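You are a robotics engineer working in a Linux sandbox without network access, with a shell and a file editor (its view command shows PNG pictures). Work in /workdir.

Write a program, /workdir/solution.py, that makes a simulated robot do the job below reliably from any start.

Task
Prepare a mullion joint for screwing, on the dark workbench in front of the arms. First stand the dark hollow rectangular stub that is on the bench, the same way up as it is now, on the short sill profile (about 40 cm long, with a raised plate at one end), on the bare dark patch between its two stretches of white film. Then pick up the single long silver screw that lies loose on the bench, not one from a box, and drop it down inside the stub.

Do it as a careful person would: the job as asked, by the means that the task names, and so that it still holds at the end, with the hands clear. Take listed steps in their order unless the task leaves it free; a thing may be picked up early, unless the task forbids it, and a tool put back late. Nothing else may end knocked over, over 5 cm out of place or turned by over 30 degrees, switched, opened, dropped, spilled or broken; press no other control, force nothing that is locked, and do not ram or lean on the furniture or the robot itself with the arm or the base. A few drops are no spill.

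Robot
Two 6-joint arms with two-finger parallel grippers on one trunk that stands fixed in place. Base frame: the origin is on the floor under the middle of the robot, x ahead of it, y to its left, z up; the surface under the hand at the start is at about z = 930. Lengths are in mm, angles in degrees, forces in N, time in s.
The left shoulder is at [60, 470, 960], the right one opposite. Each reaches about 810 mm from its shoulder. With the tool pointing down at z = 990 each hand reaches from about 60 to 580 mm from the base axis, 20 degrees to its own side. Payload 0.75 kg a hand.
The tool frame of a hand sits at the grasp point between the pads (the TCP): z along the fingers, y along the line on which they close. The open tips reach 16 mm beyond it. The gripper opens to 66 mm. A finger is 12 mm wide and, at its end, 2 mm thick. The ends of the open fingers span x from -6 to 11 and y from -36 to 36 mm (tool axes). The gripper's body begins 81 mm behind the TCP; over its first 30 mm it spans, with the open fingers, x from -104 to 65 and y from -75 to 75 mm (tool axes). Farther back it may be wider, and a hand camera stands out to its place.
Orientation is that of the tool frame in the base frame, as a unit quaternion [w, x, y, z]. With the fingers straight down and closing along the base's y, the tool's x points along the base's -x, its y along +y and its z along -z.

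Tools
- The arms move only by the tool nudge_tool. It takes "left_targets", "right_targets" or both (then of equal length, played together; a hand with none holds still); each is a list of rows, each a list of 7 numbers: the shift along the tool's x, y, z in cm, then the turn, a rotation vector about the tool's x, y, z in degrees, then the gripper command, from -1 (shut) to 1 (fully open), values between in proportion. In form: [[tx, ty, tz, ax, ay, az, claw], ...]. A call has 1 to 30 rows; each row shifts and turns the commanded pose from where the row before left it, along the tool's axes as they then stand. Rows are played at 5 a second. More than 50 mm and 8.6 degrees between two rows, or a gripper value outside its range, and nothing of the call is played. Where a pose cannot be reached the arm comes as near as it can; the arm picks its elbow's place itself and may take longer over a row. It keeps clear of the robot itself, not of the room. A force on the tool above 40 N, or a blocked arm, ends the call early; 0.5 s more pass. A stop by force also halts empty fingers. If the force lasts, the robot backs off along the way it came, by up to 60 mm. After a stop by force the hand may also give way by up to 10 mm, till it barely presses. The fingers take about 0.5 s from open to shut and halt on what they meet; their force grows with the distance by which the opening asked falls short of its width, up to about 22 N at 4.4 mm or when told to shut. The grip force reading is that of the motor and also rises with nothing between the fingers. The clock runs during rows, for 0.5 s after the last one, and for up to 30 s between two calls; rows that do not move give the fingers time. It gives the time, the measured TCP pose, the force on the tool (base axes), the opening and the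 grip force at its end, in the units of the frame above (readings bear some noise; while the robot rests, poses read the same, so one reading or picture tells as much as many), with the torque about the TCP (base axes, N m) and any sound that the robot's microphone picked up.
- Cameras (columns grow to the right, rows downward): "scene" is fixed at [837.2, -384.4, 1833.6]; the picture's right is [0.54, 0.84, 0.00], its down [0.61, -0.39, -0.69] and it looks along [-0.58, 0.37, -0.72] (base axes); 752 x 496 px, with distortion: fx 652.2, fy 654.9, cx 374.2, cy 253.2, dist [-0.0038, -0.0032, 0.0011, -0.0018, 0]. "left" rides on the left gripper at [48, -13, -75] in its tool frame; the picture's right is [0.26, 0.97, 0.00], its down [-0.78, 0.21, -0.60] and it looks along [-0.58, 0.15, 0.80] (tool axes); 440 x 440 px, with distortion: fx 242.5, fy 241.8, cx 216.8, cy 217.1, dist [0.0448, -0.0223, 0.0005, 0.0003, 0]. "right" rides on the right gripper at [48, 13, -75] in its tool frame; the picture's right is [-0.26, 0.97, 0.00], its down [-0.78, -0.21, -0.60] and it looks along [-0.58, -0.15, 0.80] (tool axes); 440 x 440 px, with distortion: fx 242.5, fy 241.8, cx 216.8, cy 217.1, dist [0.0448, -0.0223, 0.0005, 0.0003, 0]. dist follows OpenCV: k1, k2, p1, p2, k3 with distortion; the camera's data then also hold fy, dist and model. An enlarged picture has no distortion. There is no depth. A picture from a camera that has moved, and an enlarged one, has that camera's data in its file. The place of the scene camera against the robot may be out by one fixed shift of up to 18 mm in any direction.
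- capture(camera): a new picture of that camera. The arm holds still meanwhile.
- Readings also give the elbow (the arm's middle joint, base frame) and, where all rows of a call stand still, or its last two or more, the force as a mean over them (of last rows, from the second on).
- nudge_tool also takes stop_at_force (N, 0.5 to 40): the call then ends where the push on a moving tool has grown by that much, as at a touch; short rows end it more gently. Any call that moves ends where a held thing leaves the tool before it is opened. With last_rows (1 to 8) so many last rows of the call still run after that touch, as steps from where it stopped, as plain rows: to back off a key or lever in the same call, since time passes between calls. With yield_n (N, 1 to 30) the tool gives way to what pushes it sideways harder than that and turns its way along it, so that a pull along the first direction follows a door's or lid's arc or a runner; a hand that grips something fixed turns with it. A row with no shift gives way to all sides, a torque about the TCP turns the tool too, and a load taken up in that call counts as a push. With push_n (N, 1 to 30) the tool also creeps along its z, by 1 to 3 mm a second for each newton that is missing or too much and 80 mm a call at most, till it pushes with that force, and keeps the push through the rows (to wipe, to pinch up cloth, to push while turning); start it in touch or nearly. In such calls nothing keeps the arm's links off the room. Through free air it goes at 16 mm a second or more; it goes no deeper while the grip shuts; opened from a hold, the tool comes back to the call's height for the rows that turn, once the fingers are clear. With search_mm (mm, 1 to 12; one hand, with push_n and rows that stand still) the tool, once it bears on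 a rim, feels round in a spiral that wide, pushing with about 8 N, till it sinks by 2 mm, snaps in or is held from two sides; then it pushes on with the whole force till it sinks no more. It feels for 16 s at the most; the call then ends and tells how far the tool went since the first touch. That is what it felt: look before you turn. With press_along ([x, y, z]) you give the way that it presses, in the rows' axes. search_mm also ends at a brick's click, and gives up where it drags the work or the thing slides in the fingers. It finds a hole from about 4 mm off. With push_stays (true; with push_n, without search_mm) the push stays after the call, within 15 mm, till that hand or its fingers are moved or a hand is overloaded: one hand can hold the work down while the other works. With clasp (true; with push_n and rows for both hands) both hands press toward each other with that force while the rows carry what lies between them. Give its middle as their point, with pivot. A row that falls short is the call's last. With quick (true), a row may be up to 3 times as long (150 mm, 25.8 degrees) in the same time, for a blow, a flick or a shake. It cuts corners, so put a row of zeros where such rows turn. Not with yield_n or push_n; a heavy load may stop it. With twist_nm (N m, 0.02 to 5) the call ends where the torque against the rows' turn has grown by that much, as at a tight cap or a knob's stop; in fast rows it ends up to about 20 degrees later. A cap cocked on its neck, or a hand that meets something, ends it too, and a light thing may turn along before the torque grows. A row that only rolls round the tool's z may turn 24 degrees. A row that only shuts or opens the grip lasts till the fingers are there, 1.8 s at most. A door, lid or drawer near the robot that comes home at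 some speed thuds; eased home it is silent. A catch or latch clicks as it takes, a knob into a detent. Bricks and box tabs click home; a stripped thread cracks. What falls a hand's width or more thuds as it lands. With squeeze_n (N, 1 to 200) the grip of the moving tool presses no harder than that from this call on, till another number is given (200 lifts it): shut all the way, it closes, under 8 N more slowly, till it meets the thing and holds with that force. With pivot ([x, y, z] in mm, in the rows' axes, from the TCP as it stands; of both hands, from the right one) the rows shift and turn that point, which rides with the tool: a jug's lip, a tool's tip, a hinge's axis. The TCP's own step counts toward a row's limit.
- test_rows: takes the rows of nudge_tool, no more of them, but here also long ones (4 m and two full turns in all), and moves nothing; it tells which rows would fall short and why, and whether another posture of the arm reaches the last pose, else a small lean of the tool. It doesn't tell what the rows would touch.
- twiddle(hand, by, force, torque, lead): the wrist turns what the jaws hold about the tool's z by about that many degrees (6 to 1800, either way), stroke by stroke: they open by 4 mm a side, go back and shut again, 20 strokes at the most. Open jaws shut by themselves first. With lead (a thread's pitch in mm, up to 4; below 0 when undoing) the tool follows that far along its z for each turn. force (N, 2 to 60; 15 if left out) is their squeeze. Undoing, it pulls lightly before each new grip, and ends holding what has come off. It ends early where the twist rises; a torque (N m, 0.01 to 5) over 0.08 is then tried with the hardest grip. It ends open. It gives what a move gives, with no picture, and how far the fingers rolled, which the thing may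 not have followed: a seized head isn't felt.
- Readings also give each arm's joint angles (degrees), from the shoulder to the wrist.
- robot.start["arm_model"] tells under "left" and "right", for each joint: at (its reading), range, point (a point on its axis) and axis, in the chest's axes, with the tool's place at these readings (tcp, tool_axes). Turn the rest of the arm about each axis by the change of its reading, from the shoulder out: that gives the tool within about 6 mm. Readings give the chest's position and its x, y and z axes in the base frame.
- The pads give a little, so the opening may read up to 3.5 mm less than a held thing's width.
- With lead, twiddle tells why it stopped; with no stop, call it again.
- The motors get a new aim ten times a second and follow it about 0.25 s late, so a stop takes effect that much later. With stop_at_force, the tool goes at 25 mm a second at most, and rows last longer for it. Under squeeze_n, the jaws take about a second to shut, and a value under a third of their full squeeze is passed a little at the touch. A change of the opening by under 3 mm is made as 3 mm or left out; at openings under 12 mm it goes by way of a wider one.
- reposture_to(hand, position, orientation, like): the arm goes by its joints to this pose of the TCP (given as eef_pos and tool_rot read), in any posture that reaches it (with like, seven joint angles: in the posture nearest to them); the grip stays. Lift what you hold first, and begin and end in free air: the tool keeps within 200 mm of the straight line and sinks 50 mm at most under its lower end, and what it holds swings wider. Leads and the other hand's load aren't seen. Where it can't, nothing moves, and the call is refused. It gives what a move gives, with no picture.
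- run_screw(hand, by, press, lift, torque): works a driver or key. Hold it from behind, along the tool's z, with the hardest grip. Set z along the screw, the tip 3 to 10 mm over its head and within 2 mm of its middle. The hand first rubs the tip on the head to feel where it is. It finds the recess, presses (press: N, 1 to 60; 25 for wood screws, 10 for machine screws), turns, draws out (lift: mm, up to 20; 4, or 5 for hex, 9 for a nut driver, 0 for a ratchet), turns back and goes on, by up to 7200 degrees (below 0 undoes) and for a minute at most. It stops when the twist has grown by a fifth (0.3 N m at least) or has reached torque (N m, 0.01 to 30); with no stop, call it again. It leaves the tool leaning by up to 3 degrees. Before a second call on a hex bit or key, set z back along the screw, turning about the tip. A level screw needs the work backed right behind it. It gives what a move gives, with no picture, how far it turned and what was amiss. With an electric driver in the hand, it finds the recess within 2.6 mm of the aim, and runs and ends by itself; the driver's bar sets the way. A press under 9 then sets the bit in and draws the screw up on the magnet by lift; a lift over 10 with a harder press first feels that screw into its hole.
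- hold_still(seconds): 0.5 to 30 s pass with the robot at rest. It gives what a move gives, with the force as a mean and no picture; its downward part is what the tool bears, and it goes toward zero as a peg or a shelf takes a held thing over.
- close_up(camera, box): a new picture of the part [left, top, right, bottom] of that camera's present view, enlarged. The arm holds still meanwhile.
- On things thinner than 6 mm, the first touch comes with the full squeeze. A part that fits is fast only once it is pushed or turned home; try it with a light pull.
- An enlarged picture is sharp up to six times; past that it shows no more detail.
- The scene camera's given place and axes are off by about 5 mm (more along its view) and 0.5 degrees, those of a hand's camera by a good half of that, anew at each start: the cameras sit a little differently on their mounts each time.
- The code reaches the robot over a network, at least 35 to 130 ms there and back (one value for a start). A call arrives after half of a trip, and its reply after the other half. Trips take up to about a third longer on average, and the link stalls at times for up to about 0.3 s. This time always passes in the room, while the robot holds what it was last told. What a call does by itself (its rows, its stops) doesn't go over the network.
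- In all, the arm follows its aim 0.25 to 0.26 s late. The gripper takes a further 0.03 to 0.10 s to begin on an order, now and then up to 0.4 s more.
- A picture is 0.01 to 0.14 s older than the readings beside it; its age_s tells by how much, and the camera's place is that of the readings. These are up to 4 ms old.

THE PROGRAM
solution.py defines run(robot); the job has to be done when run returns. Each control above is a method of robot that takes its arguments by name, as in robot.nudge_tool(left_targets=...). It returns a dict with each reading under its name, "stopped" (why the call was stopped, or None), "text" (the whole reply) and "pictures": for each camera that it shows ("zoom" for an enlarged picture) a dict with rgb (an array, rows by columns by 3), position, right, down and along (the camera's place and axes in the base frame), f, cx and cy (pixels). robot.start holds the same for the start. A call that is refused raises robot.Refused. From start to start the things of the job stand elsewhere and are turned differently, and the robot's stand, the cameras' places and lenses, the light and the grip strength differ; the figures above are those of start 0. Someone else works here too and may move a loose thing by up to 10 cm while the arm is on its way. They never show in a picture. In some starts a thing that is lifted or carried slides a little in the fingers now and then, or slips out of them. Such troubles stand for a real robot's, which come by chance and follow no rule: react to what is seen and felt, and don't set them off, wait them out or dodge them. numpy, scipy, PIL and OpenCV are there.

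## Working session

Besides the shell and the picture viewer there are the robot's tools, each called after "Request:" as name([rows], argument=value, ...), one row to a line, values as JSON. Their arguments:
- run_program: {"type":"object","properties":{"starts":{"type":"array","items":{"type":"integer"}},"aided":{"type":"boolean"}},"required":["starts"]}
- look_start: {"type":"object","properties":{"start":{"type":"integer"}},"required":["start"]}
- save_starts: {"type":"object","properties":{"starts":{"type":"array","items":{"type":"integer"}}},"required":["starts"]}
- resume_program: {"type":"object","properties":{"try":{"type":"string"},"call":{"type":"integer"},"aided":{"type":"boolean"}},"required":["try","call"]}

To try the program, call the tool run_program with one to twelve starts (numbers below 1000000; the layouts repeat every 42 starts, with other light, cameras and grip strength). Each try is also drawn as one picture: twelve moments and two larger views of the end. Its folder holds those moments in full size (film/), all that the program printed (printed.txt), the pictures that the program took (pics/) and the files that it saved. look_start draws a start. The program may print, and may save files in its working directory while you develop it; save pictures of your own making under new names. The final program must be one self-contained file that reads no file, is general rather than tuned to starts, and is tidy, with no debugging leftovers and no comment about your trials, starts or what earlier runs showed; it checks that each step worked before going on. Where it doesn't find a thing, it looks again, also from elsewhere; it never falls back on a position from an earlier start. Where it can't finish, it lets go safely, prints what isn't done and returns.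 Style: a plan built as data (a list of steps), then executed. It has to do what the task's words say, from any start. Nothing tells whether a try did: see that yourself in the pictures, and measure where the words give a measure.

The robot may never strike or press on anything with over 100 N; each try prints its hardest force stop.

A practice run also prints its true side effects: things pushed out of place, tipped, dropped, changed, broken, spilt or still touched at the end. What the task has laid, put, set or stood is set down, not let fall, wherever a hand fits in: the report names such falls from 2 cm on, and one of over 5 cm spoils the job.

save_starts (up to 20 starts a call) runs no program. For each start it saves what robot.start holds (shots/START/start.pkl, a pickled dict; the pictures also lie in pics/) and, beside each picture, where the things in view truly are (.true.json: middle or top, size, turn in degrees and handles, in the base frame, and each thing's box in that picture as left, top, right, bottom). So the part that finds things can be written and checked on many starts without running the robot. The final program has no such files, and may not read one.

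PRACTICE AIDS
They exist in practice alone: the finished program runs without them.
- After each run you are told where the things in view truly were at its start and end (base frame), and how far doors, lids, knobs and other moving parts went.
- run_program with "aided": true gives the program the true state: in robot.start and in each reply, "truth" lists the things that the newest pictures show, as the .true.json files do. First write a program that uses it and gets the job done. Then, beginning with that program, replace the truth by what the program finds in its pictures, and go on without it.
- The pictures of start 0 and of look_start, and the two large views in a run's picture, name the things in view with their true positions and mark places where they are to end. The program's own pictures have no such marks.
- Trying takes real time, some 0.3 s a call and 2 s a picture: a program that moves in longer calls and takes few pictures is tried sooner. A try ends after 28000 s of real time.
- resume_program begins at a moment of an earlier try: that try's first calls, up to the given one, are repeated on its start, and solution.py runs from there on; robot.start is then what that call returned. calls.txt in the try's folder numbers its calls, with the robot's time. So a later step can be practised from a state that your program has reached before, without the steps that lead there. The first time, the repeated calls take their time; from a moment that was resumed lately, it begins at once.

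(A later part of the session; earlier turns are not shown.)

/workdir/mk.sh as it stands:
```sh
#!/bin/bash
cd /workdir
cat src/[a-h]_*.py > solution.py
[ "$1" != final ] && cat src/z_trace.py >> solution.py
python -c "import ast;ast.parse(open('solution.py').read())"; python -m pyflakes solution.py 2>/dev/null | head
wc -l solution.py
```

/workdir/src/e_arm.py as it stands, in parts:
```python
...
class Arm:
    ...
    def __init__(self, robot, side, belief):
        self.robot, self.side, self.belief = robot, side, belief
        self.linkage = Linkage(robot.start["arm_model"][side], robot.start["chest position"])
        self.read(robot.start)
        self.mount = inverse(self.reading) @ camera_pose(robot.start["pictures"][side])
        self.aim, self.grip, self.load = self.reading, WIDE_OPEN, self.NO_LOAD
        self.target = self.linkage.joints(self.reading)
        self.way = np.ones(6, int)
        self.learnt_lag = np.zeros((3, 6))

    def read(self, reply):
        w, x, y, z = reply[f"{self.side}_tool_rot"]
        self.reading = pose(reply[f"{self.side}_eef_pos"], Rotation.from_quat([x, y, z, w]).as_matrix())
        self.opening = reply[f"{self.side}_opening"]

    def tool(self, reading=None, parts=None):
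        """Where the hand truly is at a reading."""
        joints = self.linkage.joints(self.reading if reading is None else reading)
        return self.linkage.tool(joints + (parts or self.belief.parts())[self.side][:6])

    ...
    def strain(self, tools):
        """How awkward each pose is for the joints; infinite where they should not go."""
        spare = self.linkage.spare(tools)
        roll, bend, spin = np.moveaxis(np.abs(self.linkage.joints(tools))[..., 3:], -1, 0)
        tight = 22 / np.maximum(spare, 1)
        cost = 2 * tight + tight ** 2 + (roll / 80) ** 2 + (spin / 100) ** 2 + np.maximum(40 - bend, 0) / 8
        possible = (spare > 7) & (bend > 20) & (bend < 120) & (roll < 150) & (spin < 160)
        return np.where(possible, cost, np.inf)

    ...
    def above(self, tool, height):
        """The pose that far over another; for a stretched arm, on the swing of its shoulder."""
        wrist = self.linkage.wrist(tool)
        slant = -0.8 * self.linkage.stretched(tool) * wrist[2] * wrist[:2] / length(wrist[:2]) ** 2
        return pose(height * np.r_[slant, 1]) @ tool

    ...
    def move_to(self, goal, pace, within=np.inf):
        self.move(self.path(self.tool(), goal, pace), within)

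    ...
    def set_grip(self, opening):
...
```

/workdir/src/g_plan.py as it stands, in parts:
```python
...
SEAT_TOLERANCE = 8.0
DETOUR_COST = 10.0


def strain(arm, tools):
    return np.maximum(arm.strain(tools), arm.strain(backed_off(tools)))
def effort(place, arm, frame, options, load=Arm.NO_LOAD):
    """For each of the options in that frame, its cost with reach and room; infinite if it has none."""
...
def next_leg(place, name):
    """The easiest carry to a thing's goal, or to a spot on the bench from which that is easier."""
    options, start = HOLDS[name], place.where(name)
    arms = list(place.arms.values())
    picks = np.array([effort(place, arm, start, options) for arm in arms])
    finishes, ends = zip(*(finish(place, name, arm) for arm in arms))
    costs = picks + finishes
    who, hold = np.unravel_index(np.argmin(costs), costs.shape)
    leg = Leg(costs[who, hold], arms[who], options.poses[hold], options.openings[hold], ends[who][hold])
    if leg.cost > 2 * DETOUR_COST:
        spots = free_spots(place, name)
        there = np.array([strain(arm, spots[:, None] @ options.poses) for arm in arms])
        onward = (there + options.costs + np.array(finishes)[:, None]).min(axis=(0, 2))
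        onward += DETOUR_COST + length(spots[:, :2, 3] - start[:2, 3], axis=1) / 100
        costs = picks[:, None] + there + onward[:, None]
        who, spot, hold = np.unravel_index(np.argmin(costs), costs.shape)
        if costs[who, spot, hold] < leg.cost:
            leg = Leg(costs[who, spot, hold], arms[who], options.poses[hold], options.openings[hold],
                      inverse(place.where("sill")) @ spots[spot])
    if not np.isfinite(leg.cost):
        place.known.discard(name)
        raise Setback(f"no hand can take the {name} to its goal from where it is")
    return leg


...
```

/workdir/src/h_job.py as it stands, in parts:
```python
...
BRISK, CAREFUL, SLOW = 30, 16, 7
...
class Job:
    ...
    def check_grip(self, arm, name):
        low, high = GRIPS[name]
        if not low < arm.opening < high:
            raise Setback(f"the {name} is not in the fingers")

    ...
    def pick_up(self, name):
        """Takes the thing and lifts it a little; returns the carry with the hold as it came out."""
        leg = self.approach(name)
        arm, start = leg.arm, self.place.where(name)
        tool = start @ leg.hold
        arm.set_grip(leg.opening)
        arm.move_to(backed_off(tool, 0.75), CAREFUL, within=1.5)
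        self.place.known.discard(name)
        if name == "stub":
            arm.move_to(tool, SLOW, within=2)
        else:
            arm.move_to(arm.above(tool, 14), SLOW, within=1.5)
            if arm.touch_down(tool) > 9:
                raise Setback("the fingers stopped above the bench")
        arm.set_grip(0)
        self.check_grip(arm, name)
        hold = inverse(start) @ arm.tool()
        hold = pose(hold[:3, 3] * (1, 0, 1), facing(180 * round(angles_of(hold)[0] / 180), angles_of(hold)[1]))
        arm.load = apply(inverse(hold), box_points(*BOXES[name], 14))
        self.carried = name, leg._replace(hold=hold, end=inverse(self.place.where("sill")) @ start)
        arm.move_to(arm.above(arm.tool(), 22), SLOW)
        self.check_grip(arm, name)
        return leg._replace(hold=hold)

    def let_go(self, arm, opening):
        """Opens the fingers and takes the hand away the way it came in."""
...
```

```bash
cd /workdir && python - <<'E'
import re
p='src/g_plan.py'; s=open(p).read()
s=s.replace('''DETOUR_COST = 10.0
''','''DETOUR_COST = 10.0
# A pick needs more precision than the rest of a carry, and a hand that has missed one is trusted less.
PICK_WEIGHT, MISS_COST = 1.5, 8.0
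''')
s=s.replace('''    picks = np.array([effort(place, arm, start, options) for arm in arms])
''','''    picks = np.array([PICK_WEIGHT * effort(place, arm, start, options) + MISS_COST * arm.misses for arm in arms])
''')
open(p,'w').write(s)
p='src/e_arm.py'; s=open(p).read()
s=s.replace('''        self.learnt_lag = np.zeros((3, 6))
''','''        self.learnt_lag = np.zeros((3, 6))
        self.misses = 0
''')
open(p,'w').write(s)
p='src/h_job.py'; s=open(p).read()
s=s.replace('''        tool = start @ leg.hold
        arm.set_grip(leg.opening)
''','''        tool = start @ leg.hold
        arm.misses += 1
        arm.set_grip(leg.opening)
''')
s=s.replace('''        arm.move_to(arm.above(arm.tool(), 22), SLOW)
        self.check_grip(arm, name)
''','''        arm.move_to(arm.above(arm.tool(), 22), SLOW)
        self.check_grip(arm, name)
        for each in self.arms:
            each.misses = 0
''')
open(p,'w').write(s)
E
python t19.py 0 42 | cut -c1-3,60-220 | sed 's/| l pick.*=>/=>/' ; cat src/z_trace.py
```

```text
 0 0 | st l c7 sp 169/50 => l 11 
 1 9 | st l c7 sp 199/50 => l 10 
 2  20 | st l c14 sp 225/24 => r 27 relay
 3 5 | st l c10 sp 80/47 => l 26 
 4 -57 | st l c12 sp 110/24 => l 24 
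 5 4 | st l c8 sp 104/50 => l 10 
 6 2 | st l c7 sp 118/47 => l 15 
 7 4 | st l c8 sp 250/38 => l 19 
 8 6 | st l c7 sp 159/49 => l 9 
 9 -40 | st l c12 sp 129/32 => l 21 
10 6 | st l c15 sp 33/45 => r 33 relay
11  84 | st l c19 sp 122/25 => r 38 relay
12 5 | st l c8 sp 151/47 => l 18 
13 7 | st l c7 sp 94/50 => l 9 
14 6 | st l c12 sp 101/34 => l 24 
15 8 | st l c13 sp 162/28 => l 26 
16 9 | st l c7 sp 200/50 => l 12 
17 4 | st l c6 sp 151/50 => l 12 
18 0 | st l c12 sp 187/25 => r 30 relay
19 -63 | st l c19 sp 89/25 => r 36 relay
20 -80 | st l c12 sp 110/34 => l 27 
21 0 | st l c7 sp 136/50 => l 11 
22 0 | st l c8 sp 195/38 => l 15 
23 2 | st l c16 sp 80/27 => l 15 
24 0 | st l c8 sp 105/50 => l 16 
25 4 | st l c8 sp 198/38 => l 20 
26 7 | st l c7 sp 179/31 => l 12 
27  33 | st l c13 sp 48/32 => r 29 relay
28 -40 | st l c12 sp 56/32 => l 30 
29  84 | st r c21 sp 117/18 => r 23 
30 -90 | st l c13 sp 90/32 => r 36 relay
31 5 | st l c13 sp 58/34 => r 29 relay
32 9 | st l c12 sp 81/34 => l 19 
33 148 | st l c19 sp 128/26 => r 43 relay
34 y -33 | st r c21 sp 243/18 => r 21 
35 -81 | st r c31 sp 70/37 | st l c18 sp 110/26 => r 40 relay
36 9 | st l c9 sp 89/50 => l 9 
37 2 | st l c8 sp 175/38 => l 18 
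38  76 | st l c12 sp 172/34 => r 29 relay
39 112 | st l c28 sp 89/67 | st l c19 sp 166/27 => r 48 relay
40 3 | st l c6 sp 210/50 => l 9 
41 6 | st l c8 sp 127/38 => r 25 relay


# ======== development tracing
import pickle, time, traceback
np.set_printoptions(suppress=True,precision=1,linewidth=200)
LOG=[]; IMS=[]; TR=open('trace.txt','w'); STATE={'t':0,'truth':None,'n':0}
def tr(*a): print('%3d %5.1f'%(STATE['n'],STATE['t']),*a,file=TR,flush=True)
class Rec:
    def __init__(s,r): s._r=r; s.start=r.start; s.Refused=r.Refused; LOG.append(('start',{},r.start))
    def __getattr__(s,k):
        f=getattr(s._r,k)
        def g(**kw):
            r=f(**kw); LOG.append((k,kw,r)); STATE['t']=r.get('time_s',STATE['t']); STATE['n']+=1
            if r.get('truth') and k in('capture',): 
                for x in r['truth']:
                    if x['name']=='long screw': STATE['truth']=x
                    if x['name'] in('grey mullion stub','long screw'): tr('      truth',x['name'][-5:],x['centre'],x['yaw'],'tilt',x['tilt'])
            if r.get('stopped'): tr('STOPPED',r['stopped'])
            return r
        return g
def P(T): return '[%.1f %.1f %.1f | %.1f %.1f %.1f]'%(*T[:3,3],*angles_of(T))
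def F(T): return '[%.1f %.1f %.1f y%.1f]'%(*T[:3,3],yaw_of(T))
def draw(view,outline=None,s=None,extra=None,text=''):
    im=np.repeat(np.clip(255*(np.maximum(view.gray,0)/255)**0.7,0,255)[...,None],3,2).astype(np.uint8); im[view.clear<0.5]=im[view.clear<0.5]*np.array([1,.6,.6])
    im=np.ascontiguousarray(im)
    if extra is not None:
        for p in view.project(extra): cv2.circle(im,(int(np.clip(p[0],-999,2999)),int(np.clip(p[1],-999,2999))),1,(0,120,255),-1)
    if s is not None:
        for p,a,b in zip(outline.pixels(view,view.pose@s.relative),s.seen,s.agrees):
            if a: cv2.circle(im,(int(round(p[0])),int(round(p[1]))),1,(0,255,0) if b else (255,0,0),-1)
        text+=' seen %.2f agr %.2f n %d'%(s.seen.mean(),agreement(s),s.agrees.sum())
    cv2.putText(im,'%d %s'%(STATE['n'],text),(5,430),0,.6,(255,255,0),2)
    return im
def hook(cls,name,after=None,before=None):
    f=getattr(cls,name) if cls else globals()[name]
    def g(*a,**k):
        if before: before(*a,**k)
        r=f(*a,**k)
        if after: after(r,*a,**k)
        return r
    if cls: setattr(cls,name,g)
    else: globals()[name]=g
def _bs(r,self,view,outline,guesses,c):
    if r is None and any(view.sees(apply(g,outline.points)).mean()>0.3 for g in guesses): IMS.append(draw(view,extra=apply(guesses[0],outline.points),text="NONE")); tr("    nosight",view.camera,"rim" if outline is RIM else "film")
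    if r is not None:
        IMS.append(draw(view,outline,r)); tr('    sight',view.camera,'rim' if outline is RIM else 'film','seen %.2f agr %.2f n %d'%(r.seen.mean(),agreement(r),r.agrees.sum()))
hook(Workplace,'best_sighting',_bs)
def _rb(self,view,name,s,m): STATE['pre']=gap(s.relative,inverse(self.camera(view))@self.where(name)) if name in self.known else None
def _rec(r,self,view,name,s,m): tr('    record',name,r,'pre',STATE['pre'],'post',gap(s.relative,inverse(self.camera(view))@self.where(name)),F(self.where(name)),self.belief.parts()[view.camera])
hook(Workplace,'record',_rec,_rb)
def _scr(r,view,area,z):
    tr('    screws',view.camera,[('%.2f'%a,F(w)) for a,w in r]); IMS.append(draw(view,extra=np.vstack([np.zeros((0,3))]+[apply(w,[(x,0,0) for x in range(-27,28,9)]) for a,w in r]),text=' '.join('%.2f'%a for a,w in r)))
hook(None,'screws_in',_scr)
CROPS=[]
def _crop(r,view,area,z):
    for a,w in r:
        if a>0.25:
            x,y=np.meshgrid(np.arange(-45,45,.25),np.arange(-20,20,.25)); px=view.project(apply(w,np.stack([x,y,0*x],-1)))
            CROPS.append((STATE['n'],view.camera,a,w,view.scale(w[:3,3]),STATE['truth'],lookup(view.gray,px),lookup(view.clear,px)>.99,view.pose))
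hook(None,'screws_in',_crop)
hook(None,'next_leg',lambda r,p,n: tr('  leg',n,r.arm.side,'cost %.1f'%r.cost,P(r.hold),r.opening,None if r.end is None else F(r.end)))
def _fo(r,self,poses,turn_back=True):
    T=self.tool(); tr('    moved',self.side[0],len(poses),P(T),'err',T[:3,3]-poses[-1][:3,3],'op',self.opening,'F',np.round(LOG[-1][2][self.side+'_ft_force']))
hook(Arm,'follow',_fo)
hook(Arm,'set_grip',lambda r,self,o: tr('    grip',o,'->',self.opening,P(self.tool())))
hook(Arm,'touch_down',lambda r,self,g: tr('  touched at %.1f'%r))
for _n in('survey','find_sill_and_stub','find_screw','pick_up','set_down','drop_screw','recover','let_go','confirm'):
    hook(Job,_n,before=lambda *a,_n=_n,**k: tr(_n.upper(),*[x for x in a if isinstance(x,str)]))
hook(Job,'stub_is_seated',lambda r,self: self.sill_and_stub_are_found() and self.place.where('stub')[2,3]>1000 and tr('  seated',r,F(inverse(self.place.where('sill'))@self.place.where('stub'))))
_run=run
def run(robot):
    t0=time.process_time()
    try: _run(Rec(robot))
    except Exception: tr(traceback.format_exc()); raise
    finally:
        tr('cpu',time.process_time()-t0); pickle.dump(LOG,open('log.pkl','wb')); pickle.dump(CROPS,open('crops.pkl','wb'))
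        ims=[cv2.resize(i,(330,330),interpolation=cv2.INTER_AREA) for i in IMS]
        for k in range(0,len(ims),24):
            part=ims[k:k+24]; part+=[0*ims[0]]*(-len(part)%6)
            cv2.imwrite('sights%d.png'%(k//24),np.vstack([np.hstack(part[i:i+6]) for i in range(0,len(part),6)])[...,::-1])
```

```bash
cd /workdir && python - <<'E'
p='src/g_plan.py'; s=open(p).read()
s=s.replace('''DETOUR_COST = 10.0
# A pick needs more precision than the rest of a carry, and a hand that has missed one is trusted less.
PICK_WEIGHT, MISS_COST = 1.5, 8.0
''','''# The cost of setting a thing down on the way, and of using a hand for each pick that it just missed.
DETOUR_COST, MISS_COST = 8.0, 8.0
''')
s=s.replace('''    picks = np.array([PICK_WEIGHT * effort(place, arm, start, options) + MISS_COST * arm.misses for arm in arms])
''','''    picks = np.array([effort(place, arm, start, options) + MISS_COST * arm.misses
                      + length(arm.tool()[:3, 3] - start[:3, 3]) / 250 for arm in arms])
''')
open(p,'w').write(s)
p='src/e_arm.py'; s=open(p).read()
s=s.replace("cost = 2 * tight + tight ** 2 +","cost = 2 * tight + tight ** 3 +")
open(p,'w').write(s)
E
python t19.py 0 42 | cut -c1-3,60-220 | sed 's/| r pick.*=>/=>/' | sed 's/^\(...\)[^|]*|/\1/'
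```

```text
 0  st l c6 sp 169/50 | l pick 4 (sp 76) drop 5 (sp 77) => l 10 
 1  st l c6 sp 199/50 | l pick 3 (sp 78) drop 5 (sp 77) => l 10 
 2  st l c11 sp 232/31 | l pick inf (sp -112) drop 8 (sp 62) => r 24 relay
 3  st l c8 sp 80/47 | l pick 13 (sp 33) drop 7 (sp 74) => l 21 
 4  st l c10 sp 128/32 | l pick 11 (sp 15) drop 9 (sp 53) => l 21 
 5  st l c6 sp 104/50 | l pick 3 (sp 70) drop 5 (sp 77) => l 9 
 6  st l c6 sp 137/64 | l pick 6 (sp 50) drop 6 (sp 63) => l 13 
 7  st l c7 sp 250/38 | l pick 8 (sp 49) drop 7 (sp 82) => l 16 
 8  st l c6 sp 159/49 | l pick 3 (sp 104) drop 4 (sp 95) => l 9 
 9  st l c10 sp 129/32 | l pick 8 (sp 31) drop 9 (sp 53) => l 18 
10  st l c11 sp 33/45 | l pick inf (sp -118) drop 9 (sp 48) => r 30 relay
11  st l c15 sp 122/25 | l pick inf (sp -225) drop 13 (sp 25) => r 35 relay
12  st l c6 sp 151/47 | l pick 8 (sp 51) drop 6 (sp 63) => l 15 
13  st l c6 sp 112/68 | l pick 3 (sp 82) drop 5 (sp 77) => l 9 
14  st l c9 sp 101/34 | l pick 10 (sp 19) drop 9 (sp 55) => l 20 
15  st l c11 sp 169/36 | l pick 12 (sp 35) drop 9 (sp 48) => l 22 
16  st l c6 sp 200/50 | l pick 5 (sp 69) drop 5 (sp 77) => l 11 
17  st l c5 sp 171/69 | l pick 5 (sp 53) drop 5 (sp 77) => l 11 
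18  st l c10 sp 198/34 | l pick inf (sp -129) drop 9 (sp 55) => r 28 relay
19  st l c15 sp 89/25 | l pick inf (sp -186) drop 13 (sp 25) => r 33 relay
20  st l c10 sp 110/34 | l pick 12 (sp 37) drop 9 (sp 55) => l 22 
21  st l c6 sp 136/50 | l pick 4 (sp 52) drop 5 (sp 77) => l 10 
22  st l c7 sp 195/38 | l pick 5 (sp 39) drop 7 (sp 82) => l 13 
23  st l c12 sp 80/27 | l pick 7 (sp 57) drop 5 (sp 77) => l 13 
24  st l c6 sp 105/50 | l pick 8 (sp 51) drop 5 (sp 77) => l 14 
25  st l c7 sp 198/38 | l pick 9 (sp 47) drop 7 (sp 82) => l 17 
26  st l c6 sp 179/31 | l pick 3 (sp 53) drop 6 (sp 97) => l 11 
27  st l c10 sp 48/32 | l pick inf (sp -140) drop 9 (sp 53) => r 26 relay
28  st l c11 sp 56/32 | l pick 15 (sp 17) drop 9 (sp 53) => l 26 
29  st r c17 sp 121/26 | l pick inf (sp -266) drop inf (sp -212) => r 27 
30  st l c10 sp 90/32 | l pick inf (sp -140) drop 9 (sp 53) => r 31 relay
31  st l c10 sp 58/34 | l pick inf (sp -109) drop 9 (sp 55) => r 26 relay
32  st l c10 sp 81/34 | l pick 7 (sp 32) drop 9 (sp 55) => l 17 
33  st l c15 sp 132/26 | l pick inf (sp -202) drop 18 (sp 17) => r 43 relay
34  st r c17 sp 247/26 | l pick inf (sp -255) drop inf (sp -212) => r 26 
35  st r c27 sp 70/37 | st l c15 sp 116/26 | l pick inf (sp -176) drop 18 (sp 17) => r 40 relay
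36  st l c7 sp 89/50 | l pick 2 (sp 70) drop 5 (sp 77) => l 9 
37  st l c7 sp 175/38 | l pick 8 (sp 52) drop 7 (sp 82) => l 16 
38  st l c9 sp 172/34 | l pick 15 (sp 29) drop 9 (sp 55) => l 25 
39  st l c25 sp 89/67 | st l c15 sp 170/26 | l pick inf (sp -218) drop 18 (sp 17) => r 45 relay
40  st l c5 sp 229/69 | l pick 3 (sp 66) drop 5 (sp 77) => l 9 
41  st l c7 sp 127/38 | l pick 16 (sp 36) drop 7 (sp 82) => r 23 relay
```

```bash
cd /workdir && ./mk.sh && python -c "import solution" && rm -f trace.txt
```

```text
1350 solution.py
```

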